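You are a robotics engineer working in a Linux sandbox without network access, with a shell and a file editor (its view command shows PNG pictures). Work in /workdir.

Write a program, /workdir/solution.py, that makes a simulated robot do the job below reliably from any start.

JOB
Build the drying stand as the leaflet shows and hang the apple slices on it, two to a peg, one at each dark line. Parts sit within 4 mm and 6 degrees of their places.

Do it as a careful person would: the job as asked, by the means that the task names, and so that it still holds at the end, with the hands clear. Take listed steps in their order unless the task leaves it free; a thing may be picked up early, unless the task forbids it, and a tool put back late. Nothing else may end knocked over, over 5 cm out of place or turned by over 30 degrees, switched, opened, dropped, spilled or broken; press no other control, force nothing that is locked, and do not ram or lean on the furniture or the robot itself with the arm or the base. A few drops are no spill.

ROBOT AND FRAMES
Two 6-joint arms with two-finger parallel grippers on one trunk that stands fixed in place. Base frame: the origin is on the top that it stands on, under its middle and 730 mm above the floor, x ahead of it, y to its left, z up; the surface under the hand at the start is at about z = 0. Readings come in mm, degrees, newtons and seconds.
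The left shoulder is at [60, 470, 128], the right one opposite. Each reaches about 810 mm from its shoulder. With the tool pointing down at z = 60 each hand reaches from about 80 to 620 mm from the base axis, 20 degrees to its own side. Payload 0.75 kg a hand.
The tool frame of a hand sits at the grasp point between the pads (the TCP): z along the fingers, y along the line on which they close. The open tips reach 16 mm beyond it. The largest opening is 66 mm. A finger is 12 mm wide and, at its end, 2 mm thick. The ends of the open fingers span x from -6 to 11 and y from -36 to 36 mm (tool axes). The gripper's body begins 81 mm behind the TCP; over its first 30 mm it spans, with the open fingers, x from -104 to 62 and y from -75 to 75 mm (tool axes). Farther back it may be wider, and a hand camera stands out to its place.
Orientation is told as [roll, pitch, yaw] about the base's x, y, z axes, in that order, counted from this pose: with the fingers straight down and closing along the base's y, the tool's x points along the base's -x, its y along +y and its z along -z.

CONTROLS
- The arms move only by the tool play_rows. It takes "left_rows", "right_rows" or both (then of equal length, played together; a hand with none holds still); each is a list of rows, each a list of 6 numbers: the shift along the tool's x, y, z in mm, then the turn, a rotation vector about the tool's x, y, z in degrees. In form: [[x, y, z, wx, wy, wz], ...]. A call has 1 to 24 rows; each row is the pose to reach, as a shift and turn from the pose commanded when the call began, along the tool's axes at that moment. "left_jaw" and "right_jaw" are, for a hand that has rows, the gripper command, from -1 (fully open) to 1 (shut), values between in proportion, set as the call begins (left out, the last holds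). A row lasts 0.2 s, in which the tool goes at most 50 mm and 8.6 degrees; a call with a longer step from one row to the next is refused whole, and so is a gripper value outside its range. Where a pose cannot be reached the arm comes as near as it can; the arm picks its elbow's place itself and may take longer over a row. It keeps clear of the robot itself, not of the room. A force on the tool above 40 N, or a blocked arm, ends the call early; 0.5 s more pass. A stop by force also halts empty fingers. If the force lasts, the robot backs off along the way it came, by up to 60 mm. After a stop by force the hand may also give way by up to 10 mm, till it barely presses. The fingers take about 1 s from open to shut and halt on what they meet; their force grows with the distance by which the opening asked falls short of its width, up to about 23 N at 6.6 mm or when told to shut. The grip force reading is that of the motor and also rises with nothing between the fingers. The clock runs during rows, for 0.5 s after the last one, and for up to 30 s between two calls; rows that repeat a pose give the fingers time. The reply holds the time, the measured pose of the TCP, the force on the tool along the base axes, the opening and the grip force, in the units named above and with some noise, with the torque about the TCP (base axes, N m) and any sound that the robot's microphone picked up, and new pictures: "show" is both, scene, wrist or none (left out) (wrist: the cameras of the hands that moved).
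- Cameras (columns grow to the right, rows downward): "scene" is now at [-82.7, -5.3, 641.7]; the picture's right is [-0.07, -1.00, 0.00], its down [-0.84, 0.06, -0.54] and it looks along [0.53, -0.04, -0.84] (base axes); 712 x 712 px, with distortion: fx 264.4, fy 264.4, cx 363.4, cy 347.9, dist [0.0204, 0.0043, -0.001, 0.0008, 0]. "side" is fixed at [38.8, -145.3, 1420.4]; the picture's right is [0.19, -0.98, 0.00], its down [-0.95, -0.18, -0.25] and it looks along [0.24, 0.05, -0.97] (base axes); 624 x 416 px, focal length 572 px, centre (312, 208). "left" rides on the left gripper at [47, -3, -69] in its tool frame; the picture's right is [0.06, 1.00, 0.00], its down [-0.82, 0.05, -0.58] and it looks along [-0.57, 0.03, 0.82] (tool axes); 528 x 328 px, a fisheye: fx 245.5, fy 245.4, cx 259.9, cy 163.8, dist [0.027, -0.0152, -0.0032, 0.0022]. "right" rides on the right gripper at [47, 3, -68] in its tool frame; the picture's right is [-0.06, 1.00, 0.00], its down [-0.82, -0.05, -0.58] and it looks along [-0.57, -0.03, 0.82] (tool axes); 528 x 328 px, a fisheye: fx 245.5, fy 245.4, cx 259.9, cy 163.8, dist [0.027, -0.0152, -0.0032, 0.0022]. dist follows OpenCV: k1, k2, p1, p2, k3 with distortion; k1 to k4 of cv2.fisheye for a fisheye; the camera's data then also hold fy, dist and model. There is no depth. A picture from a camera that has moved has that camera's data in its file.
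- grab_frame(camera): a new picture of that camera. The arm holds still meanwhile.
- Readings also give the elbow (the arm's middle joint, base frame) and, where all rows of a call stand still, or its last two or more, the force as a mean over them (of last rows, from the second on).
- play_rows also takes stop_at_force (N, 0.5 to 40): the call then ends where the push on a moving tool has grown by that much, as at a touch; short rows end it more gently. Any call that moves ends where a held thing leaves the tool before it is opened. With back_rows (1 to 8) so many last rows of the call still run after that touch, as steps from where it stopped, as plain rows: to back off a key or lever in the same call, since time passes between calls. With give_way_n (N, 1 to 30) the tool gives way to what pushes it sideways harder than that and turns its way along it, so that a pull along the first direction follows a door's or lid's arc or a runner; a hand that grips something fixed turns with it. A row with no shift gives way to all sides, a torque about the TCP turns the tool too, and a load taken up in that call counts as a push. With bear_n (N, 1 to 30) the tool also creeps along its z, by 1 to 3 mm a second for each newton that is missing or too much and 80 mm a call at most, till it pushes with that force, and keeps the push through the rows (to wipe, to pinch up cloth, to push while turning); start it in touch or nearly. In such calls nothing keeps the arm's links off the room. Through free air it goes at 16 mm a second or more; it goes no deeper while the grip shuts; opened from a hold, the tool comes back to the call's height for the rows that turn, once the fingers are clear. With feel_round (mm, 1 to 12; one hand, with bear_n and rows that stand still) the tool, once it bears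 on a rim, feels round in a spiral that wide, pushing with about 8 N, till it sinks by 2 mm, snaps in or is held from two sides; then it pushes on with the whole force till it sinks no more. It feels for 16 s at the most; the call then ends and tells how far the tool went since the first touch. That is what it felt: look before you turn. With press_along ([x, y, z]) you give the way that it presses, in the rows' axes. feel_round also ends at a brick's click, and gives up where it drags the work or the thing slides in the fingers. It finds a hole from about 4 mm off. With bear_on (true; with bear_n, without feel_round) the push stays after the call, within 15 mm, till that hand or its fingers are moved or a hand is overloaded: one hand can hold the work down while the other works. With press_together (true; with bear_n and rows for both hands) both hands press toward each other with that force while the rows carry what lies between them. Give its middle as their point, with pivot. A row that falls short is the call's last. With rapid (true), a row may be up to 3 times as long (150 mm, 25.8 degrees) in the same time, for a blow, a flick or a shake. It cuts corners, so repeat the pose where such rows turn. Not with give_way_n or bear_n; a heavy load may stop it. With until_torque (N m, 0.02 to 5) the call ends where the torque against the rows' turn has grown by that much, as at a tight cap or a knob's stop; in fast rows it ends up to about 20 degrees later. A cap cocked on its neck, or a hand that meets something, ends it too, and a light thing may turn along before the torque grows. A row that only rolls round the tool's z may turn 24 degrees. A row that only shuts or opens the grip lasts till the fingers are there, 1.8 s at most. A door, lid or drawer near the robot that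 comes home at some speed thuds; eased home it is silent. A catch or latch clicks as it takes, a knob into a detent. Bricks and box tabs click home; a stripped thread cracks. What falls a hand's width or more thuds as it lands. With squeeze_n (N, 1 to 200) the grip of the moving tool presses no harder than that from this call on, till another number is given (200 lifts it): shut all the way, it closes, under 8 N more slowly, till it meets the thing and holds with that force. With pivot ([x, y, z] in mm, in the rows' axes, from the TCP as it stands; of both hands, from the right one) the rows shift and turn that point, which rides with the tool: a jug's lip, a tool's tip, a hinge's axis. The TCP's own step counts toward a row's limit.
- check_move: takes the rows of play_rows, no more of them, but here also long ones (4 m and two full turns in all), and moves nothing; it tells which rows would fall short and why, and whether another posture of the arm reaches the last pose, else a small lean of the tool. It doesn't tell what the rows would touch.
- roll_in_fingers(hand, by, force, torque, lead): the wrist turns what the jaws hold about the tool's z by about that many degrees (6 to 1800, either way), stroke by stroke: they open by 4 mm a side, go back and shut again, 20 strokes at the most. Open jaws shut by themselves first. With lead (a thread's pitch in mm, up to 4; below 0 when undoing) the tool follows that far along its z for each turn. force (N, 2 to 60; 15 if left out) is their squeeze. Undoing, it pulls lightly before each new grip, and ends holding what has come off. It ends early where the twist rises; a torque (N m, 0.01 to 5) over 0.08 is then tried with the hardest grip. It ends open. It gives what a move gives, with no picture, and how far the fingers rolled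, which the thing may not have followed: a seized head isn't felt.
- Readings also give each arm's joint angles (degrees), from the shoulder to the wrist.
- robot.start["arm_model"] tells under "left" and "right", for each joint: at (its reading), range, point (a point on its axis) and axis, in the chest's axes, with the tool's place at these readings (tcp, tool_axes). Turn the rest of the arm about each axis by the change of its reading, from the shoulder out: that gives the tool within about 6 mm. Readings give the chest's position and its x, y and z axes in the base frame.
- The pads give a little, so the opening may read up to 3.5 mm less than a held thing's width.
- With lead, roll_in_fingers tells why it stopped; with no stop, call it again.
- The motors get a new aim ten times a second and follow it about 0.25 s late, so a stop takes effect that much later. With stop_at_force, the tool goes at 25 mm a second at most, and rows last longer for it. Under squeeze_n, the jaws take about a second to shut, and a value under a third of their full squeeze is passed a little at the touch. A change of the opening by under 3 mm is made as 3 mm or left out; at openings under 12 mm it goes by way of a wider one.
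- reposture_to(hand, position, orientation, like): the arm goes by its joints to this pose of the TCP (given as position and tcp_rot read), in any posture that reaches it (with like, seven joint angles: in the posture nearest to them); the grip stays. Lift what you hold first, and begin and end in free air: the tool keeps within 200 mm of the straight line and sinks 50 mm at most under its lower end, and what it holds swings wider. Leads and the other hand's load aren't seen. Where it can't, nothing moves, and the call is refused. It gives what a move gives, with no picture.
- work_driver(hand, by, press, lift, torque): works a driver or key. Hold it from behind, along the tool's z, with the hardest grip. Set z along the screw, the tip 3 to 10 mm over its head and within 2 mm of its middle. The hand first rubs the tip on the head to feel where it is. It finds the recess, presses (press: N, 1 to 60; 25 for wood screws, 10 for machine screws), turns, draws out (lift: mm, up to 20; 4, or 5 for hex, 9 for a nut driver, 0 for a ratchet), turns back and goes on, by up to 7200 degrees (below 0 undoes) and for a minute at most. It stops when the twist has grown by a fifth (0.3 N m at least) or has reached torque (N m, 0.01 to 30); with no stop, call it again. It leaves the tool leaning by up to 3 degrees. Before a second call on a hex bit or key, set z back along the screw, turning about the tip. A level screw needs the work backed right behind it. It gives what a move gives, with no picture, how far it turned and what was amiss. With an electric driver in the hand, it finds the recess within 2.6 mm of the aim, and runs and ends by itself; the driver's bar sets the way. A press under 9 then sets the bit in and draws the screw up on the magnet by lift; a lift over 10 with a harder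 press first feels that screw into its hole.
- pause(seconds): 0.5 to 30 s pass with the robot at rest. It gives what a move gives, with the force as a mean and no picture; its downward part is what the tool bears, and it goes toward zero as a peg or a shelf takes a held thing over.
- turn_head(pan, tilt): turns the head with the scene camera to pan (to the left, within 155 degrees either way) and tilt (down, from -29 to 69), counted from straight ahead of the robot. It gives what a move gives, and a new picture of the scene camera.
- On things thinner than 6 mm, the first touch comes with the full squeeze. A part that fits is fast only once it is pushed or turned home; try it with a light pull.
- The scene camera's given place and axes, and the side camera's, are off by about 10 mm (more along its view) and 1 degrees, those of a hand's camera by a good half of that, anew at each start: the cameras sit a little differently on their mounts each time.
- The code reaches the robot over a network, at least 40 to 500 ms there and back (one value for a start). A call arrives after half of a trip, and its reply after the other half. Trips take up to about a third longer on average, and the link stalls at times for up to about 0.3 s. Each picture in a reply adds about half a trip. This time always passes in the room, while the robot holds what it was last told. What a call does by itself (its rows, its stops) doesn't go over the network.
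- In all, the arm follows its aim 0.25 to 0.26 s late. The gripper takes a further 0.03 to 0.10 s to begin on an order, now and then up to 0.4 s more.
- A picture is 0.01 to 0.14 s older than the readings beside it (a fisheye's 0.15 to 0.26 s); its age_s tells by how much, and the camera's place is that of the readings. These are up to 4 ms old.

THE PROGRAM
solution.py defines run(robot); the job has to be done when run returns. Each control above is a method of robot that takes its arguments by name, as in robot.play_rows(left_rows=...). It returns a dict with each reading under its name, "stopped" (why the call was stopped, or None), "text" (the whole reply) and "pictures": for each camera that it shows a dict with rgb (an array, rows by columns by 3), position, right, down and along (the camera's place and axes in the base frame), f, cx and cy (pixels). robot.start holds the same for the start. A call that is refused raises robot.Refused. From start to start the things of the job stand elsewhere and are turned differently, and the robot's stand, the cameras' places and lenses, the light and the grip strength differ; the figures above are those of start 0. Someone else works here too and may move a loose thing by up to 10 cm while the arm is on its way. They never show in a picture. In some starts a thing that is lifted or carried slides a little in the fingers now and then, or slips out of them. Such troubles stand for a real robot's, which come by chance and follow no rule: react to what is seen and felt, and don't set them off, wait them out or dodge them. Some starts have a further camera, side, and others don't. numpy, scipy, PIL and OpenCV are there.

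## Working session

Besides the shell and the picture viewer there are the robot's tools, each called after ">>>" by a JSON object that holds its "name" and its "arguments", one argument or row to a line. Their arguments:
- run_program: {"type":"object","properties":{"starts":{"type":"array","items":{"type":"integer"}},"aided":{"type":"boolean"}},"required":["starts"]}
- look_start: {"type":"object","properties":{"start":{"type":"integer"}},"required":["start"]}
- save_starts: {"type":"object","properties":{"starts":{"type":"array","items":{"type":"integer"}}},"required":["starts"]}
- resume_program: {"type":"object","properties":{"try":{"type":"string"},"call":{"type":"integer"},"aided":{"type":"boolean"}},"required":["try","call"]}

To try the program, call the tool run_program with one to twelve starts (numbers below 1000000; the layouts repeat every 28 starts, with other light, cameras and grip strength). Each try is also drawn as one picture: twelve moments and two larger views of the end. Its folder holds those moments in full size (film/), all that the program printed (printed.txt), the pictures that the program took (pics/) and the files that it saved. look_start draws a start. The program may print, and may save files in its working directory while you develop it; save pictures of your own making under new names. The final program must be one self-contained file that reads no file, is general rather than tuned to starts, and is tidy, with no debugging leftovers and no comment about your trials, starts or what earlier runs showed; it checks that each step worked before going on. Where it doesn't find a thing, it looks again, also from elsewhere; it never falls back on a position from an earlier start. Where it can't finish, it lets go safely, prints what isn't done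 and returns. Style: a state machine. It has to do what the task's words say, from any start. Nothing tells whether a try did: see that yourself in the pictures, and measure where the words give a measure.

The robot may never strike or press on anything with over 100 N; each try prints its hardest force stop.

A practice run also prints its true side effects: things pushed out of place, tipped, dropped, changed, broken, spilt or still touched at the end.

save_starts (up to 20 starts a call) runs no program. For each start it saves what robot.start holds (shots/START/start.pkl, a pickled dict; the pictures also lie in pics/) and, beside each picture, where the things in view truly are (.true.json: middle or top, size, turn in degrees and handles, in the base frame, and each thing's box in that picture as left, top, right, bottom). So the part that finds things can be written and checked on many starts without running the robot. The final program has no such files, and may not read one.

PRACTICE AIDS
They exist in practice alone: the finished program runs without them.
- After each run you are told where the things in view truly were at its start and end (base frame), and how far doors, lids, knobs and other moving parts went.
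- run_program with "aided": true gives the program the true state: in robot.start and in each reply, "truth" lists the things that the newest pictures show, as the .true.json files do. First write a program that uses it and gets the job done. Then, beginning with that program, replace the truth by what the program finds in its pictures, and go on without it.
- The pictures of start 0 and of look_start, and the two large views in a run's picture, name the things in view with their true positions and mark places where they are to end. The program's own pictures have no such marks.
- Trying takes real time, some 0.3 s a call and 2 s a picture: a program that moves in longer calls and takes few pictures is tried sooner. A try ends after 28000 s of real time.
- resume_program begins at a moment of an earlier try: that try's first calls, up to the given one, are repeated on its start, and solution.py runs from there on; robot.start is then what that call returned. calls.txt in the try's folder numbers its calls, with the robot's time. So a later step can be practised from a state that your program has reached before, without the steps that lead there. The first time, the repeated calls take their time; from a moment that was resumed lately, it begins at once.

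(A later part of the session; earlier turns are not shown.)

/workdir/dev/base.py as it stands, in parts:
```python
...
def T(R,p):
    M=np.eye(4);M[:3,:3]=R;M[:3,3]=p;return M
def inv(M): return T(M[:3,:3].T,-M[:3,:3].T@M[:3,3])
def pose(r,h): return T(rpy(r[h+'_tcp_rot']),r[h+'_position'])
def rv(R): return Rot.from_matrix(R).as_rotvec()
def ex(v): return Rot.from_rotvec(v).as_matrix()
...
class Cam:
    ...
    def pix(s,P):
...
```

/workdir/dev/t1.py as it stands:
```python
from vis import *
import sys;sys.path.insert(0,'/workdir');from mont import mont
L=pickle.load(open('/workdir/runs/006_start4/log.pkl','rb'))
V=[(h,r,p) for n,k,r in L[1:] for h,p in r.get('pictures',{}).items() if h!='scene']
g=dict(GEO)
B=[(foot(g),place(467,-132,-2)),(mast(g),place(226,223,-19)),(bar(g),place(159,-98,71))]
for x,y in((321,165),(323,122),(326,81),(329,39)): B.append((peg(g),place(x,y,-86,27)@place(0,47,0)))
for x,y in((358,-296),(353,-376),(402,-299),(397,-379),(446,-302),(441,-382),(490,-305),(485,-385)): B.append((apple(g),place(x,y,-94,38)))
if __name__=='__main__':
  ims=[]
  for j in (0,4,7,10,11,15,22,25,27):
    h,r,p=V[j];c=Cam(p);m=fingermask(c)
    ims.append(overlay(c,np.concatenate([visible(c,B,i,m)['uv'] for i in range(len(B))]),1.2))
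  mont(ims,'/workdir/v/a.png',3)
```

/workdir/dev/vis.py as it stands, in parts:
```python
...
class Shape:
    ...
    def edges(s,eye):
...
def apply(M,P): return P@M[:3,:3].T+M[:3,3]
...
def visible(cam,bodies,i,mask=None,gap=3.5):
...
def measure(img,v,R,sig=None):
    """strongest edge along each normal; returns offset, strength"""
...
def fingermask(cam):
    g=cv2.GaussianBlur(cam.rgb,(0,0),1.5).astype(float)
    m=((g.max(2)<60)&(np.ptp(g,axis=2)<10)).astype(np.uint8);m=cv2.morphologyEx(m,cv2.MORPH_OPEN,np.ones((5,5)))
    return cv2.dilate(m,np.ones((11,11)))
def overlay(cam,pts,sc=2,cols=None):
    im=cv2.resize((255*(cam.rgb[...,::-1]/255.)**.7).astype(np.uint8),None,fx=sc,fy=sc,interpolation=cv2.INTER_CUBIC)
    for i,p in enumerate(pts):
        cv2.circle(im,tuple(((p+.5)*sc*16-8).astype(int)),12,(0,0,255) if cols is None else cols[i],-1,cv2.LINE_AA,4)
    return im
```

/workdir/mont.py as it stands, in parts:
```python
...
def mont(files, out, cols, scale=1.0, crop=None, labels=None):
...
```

View /workdir/v/a.png

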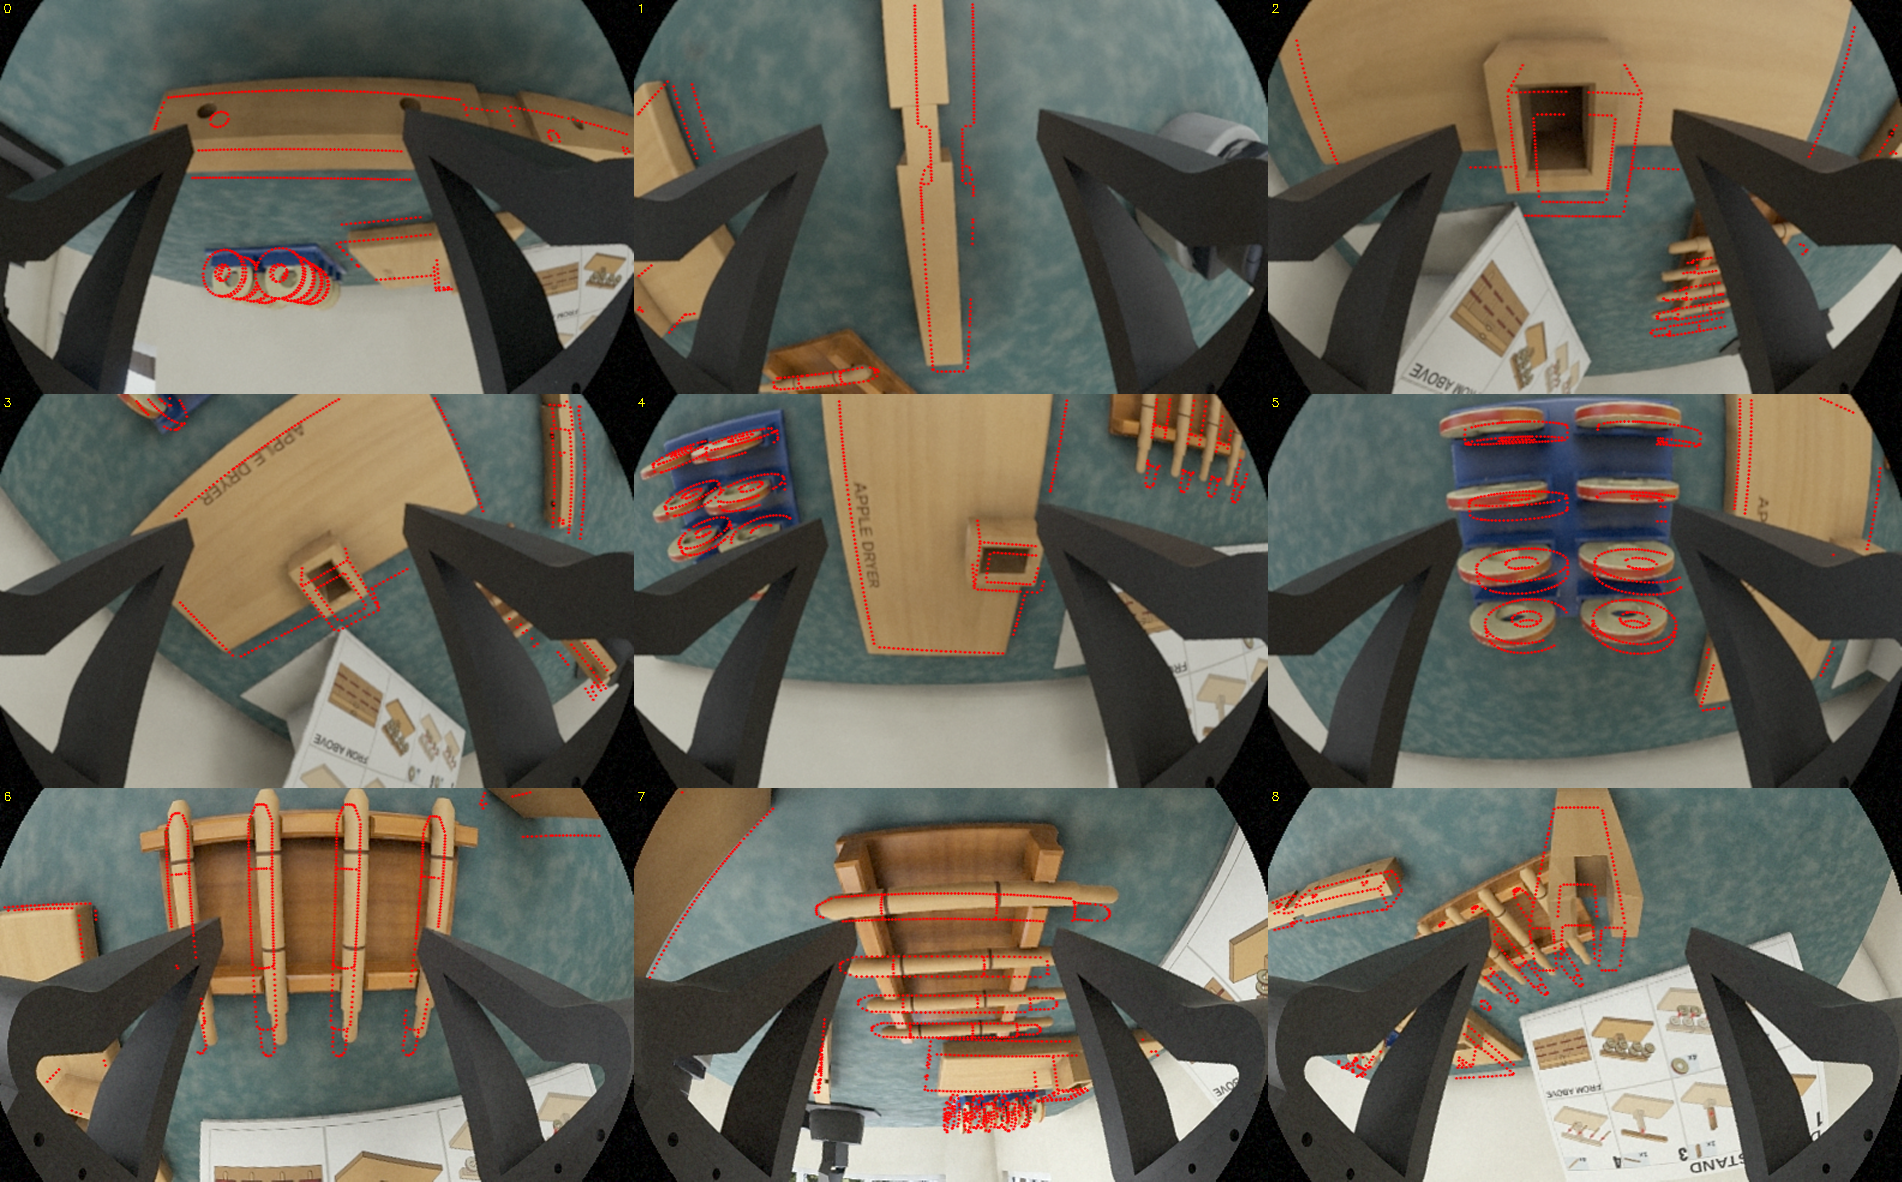

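```bash
cd /workdir; cat >> dev/vis.py <<'E'
def skew(v): return np.cross(np.eye(3),v)
def twist(x): return T(ex(x[3:]),x[:3])
def untwist(M): return np.r_[M[:3,3],rv(M[:3,:3])]
def adj(M):
    R=M[:3,:3];A=np.zeros((6,6));A[:3,:3]=A[3:,3:]=R;A[:3,3:]=skew(M[:3,3])@R;return A
def pixjac(cam,C):
    """d pixel / d twist applied to the points in the camera frame"""
    u=cam.pix(C);A=np.stack([(cam.pix(C+e*.01)-u)/.01 for e in np.eye(3)],2)
    return np.concatenate([A,np.cross(C[:,None],A)],2)
def maps(cam):
    if hasattr(cam,'maps'): return cam.maps
    I=cv2.GaussianBlur(cam.rgb.astype(np.float32),(0,0),1.0)
    w=np.clip(((I[...,0]-I[...,2])/(I[...,0]+I[...,2]+10)-.05)/.2,0,1)
    L=np.log(I+12);gx=cv2.Sobel(L,-1,1,0)/8;gy=cv2.Sobel(L,-1,0,1)/8;wx=cv2.Sobel(w,-1,1,0)/8;wy=cv2.Sobel(w,-1,0,1)/8
    ii=np.sqrt((gx*gx+gy*gy).sum(2))+1e-6;wi=np.hypot(wx,wy)+1e-6
    A=[];B=[]
    for a in np.arange(16)*np.pi/8:
        c,s=np.float32(np.cos(a)),np.float32(np.sin(a))
        d=np.maximum(-(wx*c+wy*s),0);A.append(np.minimum(d/.15,1)*(d/wi)**6)
        if a<3.1: d=np.sqrt(((gx*c+gy*s)**2).sum(2));B.append(np.clip((d-.012)/.05,0,1)*(d/ii)**6*.6)
    M=A+B;cam.maps={}
    for s in(8,4,2,1): cam.maps[s]=np.stack([cv2.GaussianBlur(m,(0,0),s*.8)*(1+s*.5) for m in M])
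    return cam.maps
rng=np.random.default_rng(0)
def coarse(cam,uv,n,sil,J,S,N=1500):
    Mp=maps(cam);a=np.round(np.arctan2(n[:,1],n[:,0])/(np.pi/8)).astype(int);ch=np.where(sil,a%16,16+a%8)
    Lc=np.linalg.cholesky(S+1e-12*np.eye(6));A=(J@Lc).astype(np.float32);h,w=cam.rgb.shape[:2]
    def score(Z,s):
        p=uv[:,:,None]+A@Z.T.astype(np.float32)
        v=Mp[s][ch[:,None],np.clip(p[:,1]+.5,0,h-1).astype(int),np.clip(p[:,0]+.5,0,w-1).astype(int)]
        return v.mean(0)-.004*(Z*Z).sum(1)
    H=np.einsum('nia,nib->ab',A,A)/len(uv);ev,U=np.linalg.eigh(H)
    Z=rng.normal(size=(N,6))*1.2;Z[0]=0
    for s in(8,4,4,2,2,1,1):
        sc=score(Z,s);top=Z[np.argsort(-sc)[:25]]
        step=U*np.minimum(.5,s*.45/np.sqrt(ev+1e-9))
        Z=np.r_[top,np.repeat(top,24,0)+rng.normal(size=(600,6))@step.T]
    return Lc@top[0],sc.max()
def gather(cam,B,idx,mask):
    V=[visible(cam,B,i,mask) for i in idx]
    v={k:np.concatenate([x[k] for x in V]) for k in V[0]};v['body']=np.concatenate([np.full(len(x['k']),i) for i,x in zip(idx,V)])
    v['C']=apply(inv(cam.M),np.concatenate([apply(B[i][1],x['P']) for i,x in zip(idx,V)]))
    return v
def crowded(v):
    pr=cKDTree(v['uv']).query_pairs(5.5,output_type='ndarray');c=np.zeros(len(v['uv']),bool)
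    a,b=pr.T;d=np.abs(((v['uv'][a]-v['uv'][b])*v['n'][a]).sum(1))
    m=(np.abs((v['n'][a]*v['n'][b]).sum(1))>.9)&(d>1)&(d<4);c[a[m]]=True;c[b[m]]=True;return c
def fitcam(cam,B,idx,S,mask):
    img=cam.rgb.astype(np.float32);M0=cam.M.copy()
    v=gather(cam,B,idx,mask);J=pixjac(cam,v['C']);k=np.arange(len(J))[::max(1,len(J)//250)]
    x,sc=coarse(cam,v['uv'][k],v['n'][k],v['other'][k]==-1,J[k],S)
    Si=np.linalg.inv(S)
    for R in(6,4,3,2,2):
        cam.M=M0@inv(twist(x));v=gather(cam,B,idx,mask);Jn=np.einsum('ni,nia->na',v['n'],pixjac(cam,v['C']))
        off,st=measure(img,v,R);w0=np.minimum(st/25,1)**2*np.where(crowded(v),.1,1);d=np.zeros(6)
        for _ in range(5):
            r=off-Jn@d;w=w0/(1+(r/(R*.25))**2)
            d=np.linalg.solve(Jn.T*w@Jn+Si,Jn.T*w@off-Si@x)
        x=untwist(twist(d)@twist(x))
    cam.M=M0@inv(twist(x));return sc,np.sqrt((w*r*r).sum()/w.sum()),w.sum(),len(w)
E
cat > dev/t2.py <<'E'
from t1 import *
from scipy.optimize import least_squares
np.set_printoptions(precision=2,suppress=True,linewidth=200)
A=adj(T(np.eye(3),[0,0,83.]));S=A@np.diag([7,7,7,.04,.04,.04])**2@A.T
use={0:[2,0],1:[2,0],2:[2,0],3:[2,0],4:[2,0],5:[2],6:[2],7:[0],8:[0],9:[0],10:[0,2],11:[0],12:[0,2],13:[0]+list(range(7,15)),14:[0]+list(range(7,15)),15:[0]+list(range(7,15)),16:[0]+list(range(7,15)),17:[0]+list(range(7,15))}
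for j in range(22,27): use[j]=[3,4,5,6,2,0]
for j in range(27,32): use[j]=[1,3,4,5,6,2]
cams={};ims=[]
for j,idx in use.items():
    h,r,p=V[j];c=Cam(p);m=fingermask(c);M0=c.M
    o=fitcam(c,B,idx,S,m);cams[j]=(c,m,idx)
    D=inv(pose(r,h))@c.M@inv(M0)@pose(r,h)
    print(j,np.array(o),D[:3,3],np.degrees(rv(D[:3,:3])))
    ims.append(overlay(c,gather(c,B,idx,m)['uv'],.7))
mont(ims,'/workdir/v/a.png',5)
pickle.dump({j:(c.M,idx) for j,(c,m,idx) in cams.items()},open('/workdir/v/cams.pkl','wb'))
E
cd dev; time python3 t2.py
```

```text
0 [  1.     0.32 168.72 279.  ] [-8.73 -0.04  3.59] [1.95 3.11 2.39]
1 [  0.93   0.3  228.88 351.  ] [-8.97  4.84  2.82] [1.16 2.93 3.06]
2 [  0.91   0.38 229.91 448.  ] [-8.91  1.14  2.9 ] [-0.35  3.11  2.88]
3 [  1.     0.29  94.1  173.  ] [-11.11   2.86   2.02] [-2.25 -1.18  4.08]
4 [  0.98   0.27 127.8  167.  ] [-11.17   6.35   1.27] [-4.08 -1.05  1.53]
5 [  1.     0.14 205.73 231.  ] [-14.74   3.95   0.27] [-0.25 -2.62  2.66]
6 [  0.99   0.15 174.5  238.  ] [-13.94   0.69  -1.29] [ 1.96 -2.14  2.53]
7 [  0.64   0.31 143.65 317.  ] [-10.47   6.37  -1.48] [ 0.47 -2.44  1.1 ]
8 [  0.54   0.29 138.73 339.  ] [-10.05   2.06   3.97] [-2.94  0.71  2.16]
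9 [  0.76   0.3  140.26 251.  ] [-13.69   3.12   1.99] [-0.98 -0.28  2.48]
10 [  0.93   0.32 205.93 334.  ] [-12.03   4.43   2.81] [-2.56 -1.3   0.71]
11 [  0.9    0.26 142.75 234.  ] [-10.31   3.02   4.42] [-2.39  1.55  1.41]
12 [  0.96   0.41 133.26 350.  ] [-15.19   1.4    3.05] [-1.61 -2.21  0.76]
13 [  0.69   0.59 203.94 956.  ] [-6.81  1.88  4.5 ] [0.61 0.38 2.45]
14 [   0.72    0.49  352.73 1043.  ] [-10.66   6.08   1.45] [-0.82 -0.26  3.15]
15 [   0.83    0.5   408.04 1082.  ] [-9.91  8.23  2.8 ] [-1.49 -0.25  1.48]
16 [   0.78    0.52  417.05 1153.  ] [-13.76   5.35   2.61] [-0.59 -1.75  1.81]
17 [   0.74    0.4   458.15 1072.  ] [-14.81   1.39  -0.45] [ 0.72 -1.39  2.04]
22 [  0.26   0.57  96.74 655.  ] [-5.46 -7.55 -1.35] [-3.06 -2.15  1.39]
23 [  0.48   0.48 199.54 777.  ] [-8.39 -9.28 -3.97] [-2.21 -1.84  2.92]
24 [  0.38   0.45 170.83 662.  ] [-9.93  0.74 -6.8 ] [-3.22  2.23  2.31]
25 [  0.52   0.58 168.14 746.  ] [-4.97 -2.41 -3.48] [-0.99  2.03  3.7 ]
26 [  0.48   0.44 243.91 620.  ] [-3.26  0.64  1.28] [0.05 2.06 2.23]
27 [  0.6    0.38 190.97 498.  ] [-9.06 -7.22 -4.74] [-1.2  -3.31  2.06]
28 [  0.53   0.41 166.42 449.  ] [-7.06 -2.46 -2.3 ] [-3.17 -1.21  2.29]
29 [  0.7    0.44 168.36 483.  ] [-3.19  0.53 -2.2 ] [-2.6   1.64  1.85]
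30 [  0.63   0.37 222.72 537.  ] [-10.13 -12.15  -6.35] [ 0.53 -3.37  2.16]
31 [  0.65   0.33 227.45 452.  ] [ -7.17 -16.33  -7.45] [ 1.44 -2.67  2.81]
real	0m11.086s
user	0m9.294s
sys	0m1.996s
```

View /workdir/v/a.png

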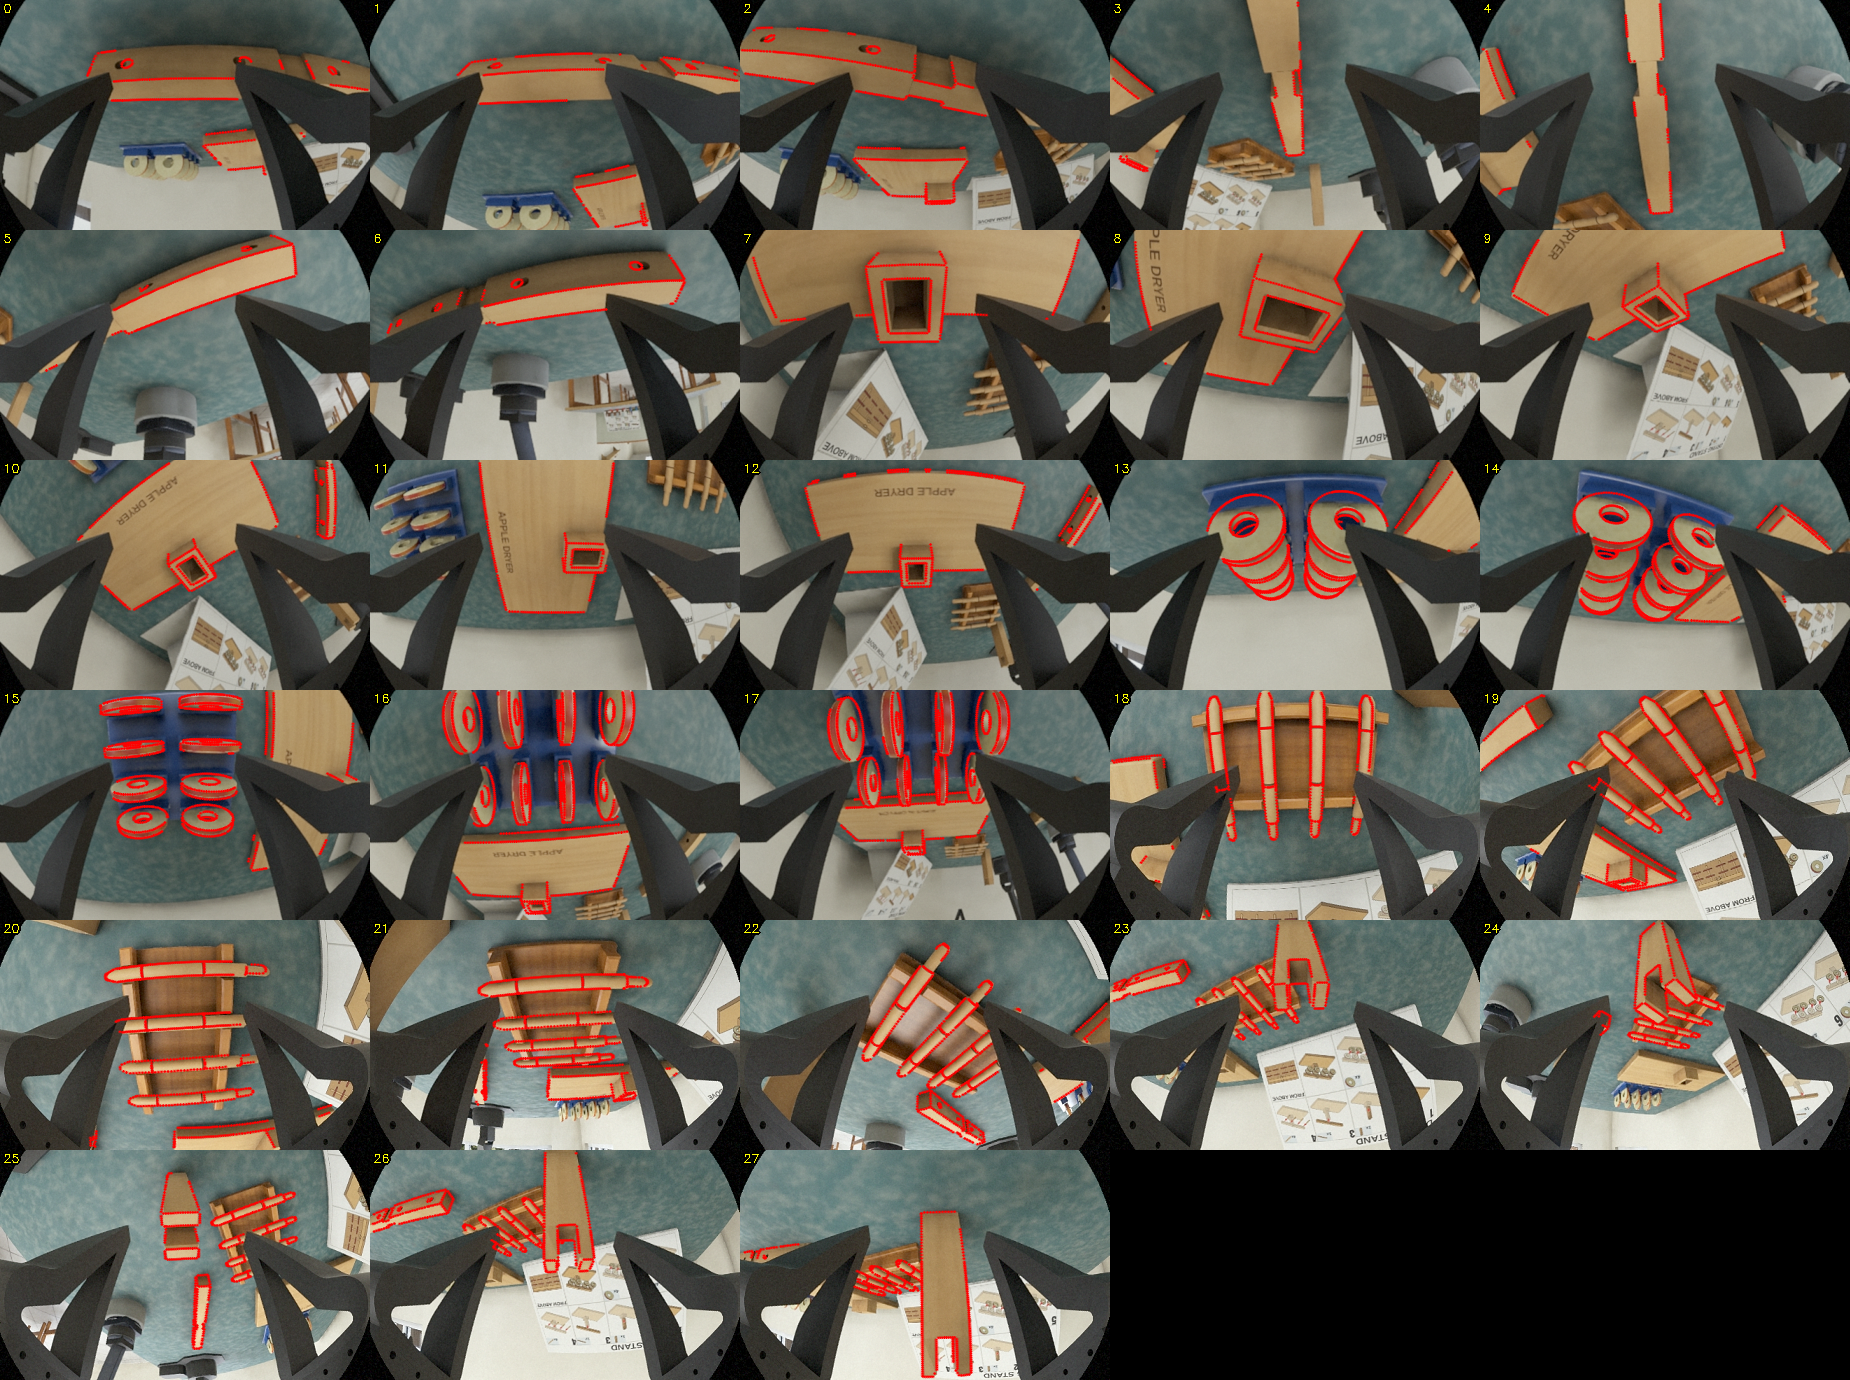

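```bash
cd /workdir; cat > dev/t3.py <<'E'
from t1 import *
np.set_printoptions(precision=2,suppress=True,linewidth=200)
D=pickle.load(open('/workdir/v/cams.pkl','rb'))
g.update(h1=43,h2=125,ah=12)
mk=[foot,mast,bar]+[peg]*4+[apple]*8
cams={j:(Cam(V[j][2],M),None,idx) for j,(M,idx) in D.items()}
cams={j:(c,fingermask(c),idx) for j,(c,m,idx) in cams.items()}
keys=[k for k in g if k not in('fx','bl','bh','mh')]
Ms=[b[1] for b in B];M0s=list(Ms)
nb=len(B);nk=len(keys);N=nk+6*nb+6*len(cams)+1
for it,R in enumerate((5,4,4,3,3,2,2,2)):
    sh={f:f(g) for f in set(mk)};B=[(sh[f],M) for f,M in zip(mk,Ms)]
    pert={k:{f:f({**g,k:g[k]+.01},sh[f].n) for f in sh} for k in keys}
    rows=[];offs=[];ws=[];tags=[]
    for ci,(j,(c,m,idx)) in enumerate(cams.items()):
        v=gather(c,B,idx,m);Jn=np.einsum('ni,nia->na',v['n'],pixjac(c,v['C']));off,st=measure(c.rgb.astype(np.float32),v,R)
        w=np.minimum(st/25,1)**2*np.where(crowded(v),.02,1)*np.minimum(1,(200/np.linalg.norm(v['C'],axis=1))**2)
        J=np.zeros((len(w),N));J[:,nk+6*nb+6*ci:nk+6*nb+6*ci+6]=Jn;J[:,-1]=((v['uv']-c.c)*v['n']).sum(1)
        tg=np.empty(len(w),object)
        for i in idx:
            s=v['body']==i;X=inv(c.M)@Ms[i];J[s,nk+6*i:nk+6*i+6]=Jn[s]@adj(X);eye=inv(X)[:3,3];P0=B[i][0].edges(eye)[0][v['k'][s]]
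            tg[s]=[mk[i].__name__+' '+B[i][0].names[t]+(' sil' if o!=i else '') for t,o in zip(B[i][0].tag[v['k'][s]],v['other'][s])]
            for a,k in enumerate(keys):
                dP=(pert[k][mk[i]].edges(eye)[0][v['k'][s]]-P0)/.01
                J[s,a]=(Jn[s,:3]*(dP@X[:3,:3].T)).sum(1)
        rows.append(J);offs.append(off);ws.append(w);tags.append(tg)
    J=np.concatenate(rows);off=np.concatenate(offs);w0=np.concatenate(ws);tags=np.concatenate(tags)
    pr=np.full(N,1e-4);pr[:nk]=.5;x0=np.zeros(N);pr[-1]=1e9 if it<4 else 1
    for i in range(nb):
        sg=[.5,.5,.001,1e-5,1e-5,.008] if i<3 else [.5,.5,.5,.01,1e-4,.01]
        pr[nk+6*i:nk+6*i+6]=.1/np.array(sg)**2;x0[nk+6*i:nk+6*i+6]=untwist(inv(M0s[i])@Ms[i])
    d=np.zeros(N)
    for _ in range(4):
        r=off-J@d;w=w0/(1+(r/(R*.3))**2);d=np.linalg.solve(J.T*w@J+np.diag(pr),J.T*w@off-pr*x0)
    for a,k in enumerate(keys): g[k]+=d[a]
    for i in range(nb): Ms[i]=Ms[i]@twist(d[nk+6*i:nk+6*i+6])
    for ci,(j,(c,m,idx)) in enumerate(cams.items()): c.M=c.M@inv(twist(d[nk+6*nb+6*ci:nk+6*nb+6*ci+6]))
    print(it,np.sqrt((w*r*r).sum()/w.sum()),'focal',d[-1])
print({k:round(float(x),2) for k,x in g.items()})
for t in sorted(set(tags)):
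    s=tags==t;print(f'{t} {s.sum()} {w[s].mean():.2f} {np.average(r[s],weights=w[s]+1e-9):.2f} {np.sqrt(np.average(r[s]**2,weights=w[s]+1e-9)):.2f}',end=' | ')
print()
for M in Ms: print(M[:3,3],Rot.from_matrix(M[:3,:3]).as_euler('xyz',degrees=True))
pickle.dump(({j:c.M for j,(c,m,idx) in cams.items()},g,Ms),open('/workdir/v/cams2.pkl','wb'))
B=[(f(g),M) for f,M in zip(mk,Ms)]
mont([overlay(cams[j][0],gather(cams[j][0],B,cams[j][2],cams[j][1])['uv'],4)[y:y+600,x:x+900] for j,x,y in((2,550,150),(7,600,100),(24,900,50),(27,700,100),(30,700,250),(14,500,100))],'/workdir/v/a.png',2)
E
cd dev; time python3 t3.py
```

```text
0 0.6052310533005842 focal -1.4509415960996124e-06
1 0.5211578959839442 focal -1.6717058309041935e-06
2 0.5068902336337068 focal -1.7304835037337937e-06
3 0.4125782897140652 focal -1.312541934013205e-06
4 0.40527800689522786 focal -0.002858134681557312
5 0.31215514898768987 focal -0.0018157979792512797
6 0.30522466719494196 focal -0.0017206122389901797
7 0.3042152381509658 focal -0.001802352361738346
{'board': 18.03, 'cy': 55.1, 'ox': 22.49, 'oy': 28.43, 'ix': 14.11, 'iy': 20.23, 'top': 53.99, 'fx': 160.0, 'fy': 84.24, 'mh': 145.0, 'floor': 115.24, 'slot': 7.38, 'mouth': 8.87, 'mx': 11.75, 'my': 18.15, 'bl': 150.0, 'by': 11.93, 'bh': 30.0, 'wx': 12.48, 'wy': 7.05, 'h1': 44.78, 'h2': 124.91, 'hz': 15.37, 'hr': 4.09, 'pr': 5.58, 'tr': 4.09, 'pl': 112.44, 'tl': 22.09, 'cone': 5.06, 'er': 2.92, 'tc': 2.42, 'te': 2.58, 'l1': 36.19, 'l2': 82.35, 'ar': 31.15, 'ah': 11.25, 'at': 3.32}
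apple in 613 0.26 0.02 0.96 | apple in sil 339 0.45 0.08 0.53 | apple out 1082 0.62 0.03 0.23 | apple out sil 2461 0.44 -0.01 13.00 | apple rim sil 102 0.62 -0.10 0.34 | bar end 37 0.60 0.09 0.20 | bar end sil 75 0.57 -0.02 0.16 | bar hole 277 0.46 0.01 2.01 | bar hole sil 25 0.01 -0.69 0.85 | bar long 560 0.70 -0.03 0.24 | bar long sil 996 0.67 0.01 0.41 | bar post 117 0.39 0.09 0.34 | bar post sil 156 0.45 -0.05 0.29 | bar step 23 0.49 0.11 0.36 | bar step sil 12 0.38 -0.09 0.24 | bar waist 45 0.54 0.21 0.32 | bar waist sil 45 0.65 0.17 0.26 | foot bbot sil 523 0.33 -0.09 0.35 | foot btop 604 0.39 0.00 0.34 | foot btop sil 1055 0.41 0.01 0.24 | foot mouth 386 0.34 -0.06 44.44 | foot mouth sil 23 0.01 -0.19 0.37 | foot spost 173 0.28 0.01 0.29 | foot spost sil 60 0.33 0.19 0.28 | foot stop 382 0.29 0.01 43.72 | foot stop sil 220 0.55 -0.00 23.21 | mast bot sil 22 0.64 -0.07 0.34 | mast floor 25 0.83 -0.06 0.27 | mast floor sil 24 0.86 0.03 0.19 | mast post 24 0.81 0.03 0.27 | mast post sil 374 0.70 0.02 1.36 | mast slot 69 0.80 -0.03 0.23 | mast slot sil 93 0.66 0.08 0.27 | mast top 121 0.52 0.17 0.43 | mast top sil 143 0.39 -0.17 1.06 | peg body sil 2359 0.17 0.01 74.23 | peg cone sil 115 0.47 -0.00 21.22 | peg end 25 0.09 -0.04 0.82 | peg end sil 120 0.41 0.02 0.40 | peg line 317 0.75 0.00 0.17 | peg line sil 110 0.34 0.03 0.57 | peg shoulder 93 0.31 -0.03 0.30 | peg shoulder sil 99 0.37 0.00 0.31 | peg tcone sil 19 0.69 -0.00 0.14 | peg tenon sil 238 0.54 -0.00 0.23 | peg tip sil 92 0.67 -0.00 0.25 | 
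[ 468.59 -131.9     0.  ] [ 0.    0.   -2.16]
[226.83 224.48  -0.  ] [  0.     0.   -18.84]
[158.8  -96.23  -0.  ] [ 0.    0.   70.99]
[366.69 169.12  27.33] [ -0.45  -0.   -86.41]
[369.36 125.32  26.6 ] [ -0.49  -0.   -86.48]
[371.87  84.76  26.05] [ -0.43  -0.   -86.56]
[374.49  42.59  25.49] [ -0.48  -0.   -86.68]
[ 358.9  -296.37   36.35] [  1.  -0. -94.]
[ 353.17 -376.36   37.57] [  0.73   0.   -94.22]
[ 402.37 -299.75   36.79] [  0.47   0.   -94.51]
[ 396.94 -379.53   37.9 ] [  0.62   0.   -94.11]
[ 446.56 -302.74   36.9 ] [ -1.33   0.01 -93.12]
[ 440.72 -382.72   38.26] [ -1.71  -0.   -94.08]
[ 490.44 -305.98   36.82] [ -0.8   0.  -93.4]
[ 484.8  -385.61   38.24] [ -0.46   0.   -93.86]
real	0m9.177s
user	0m10.958s
sys	0m0.422s
```

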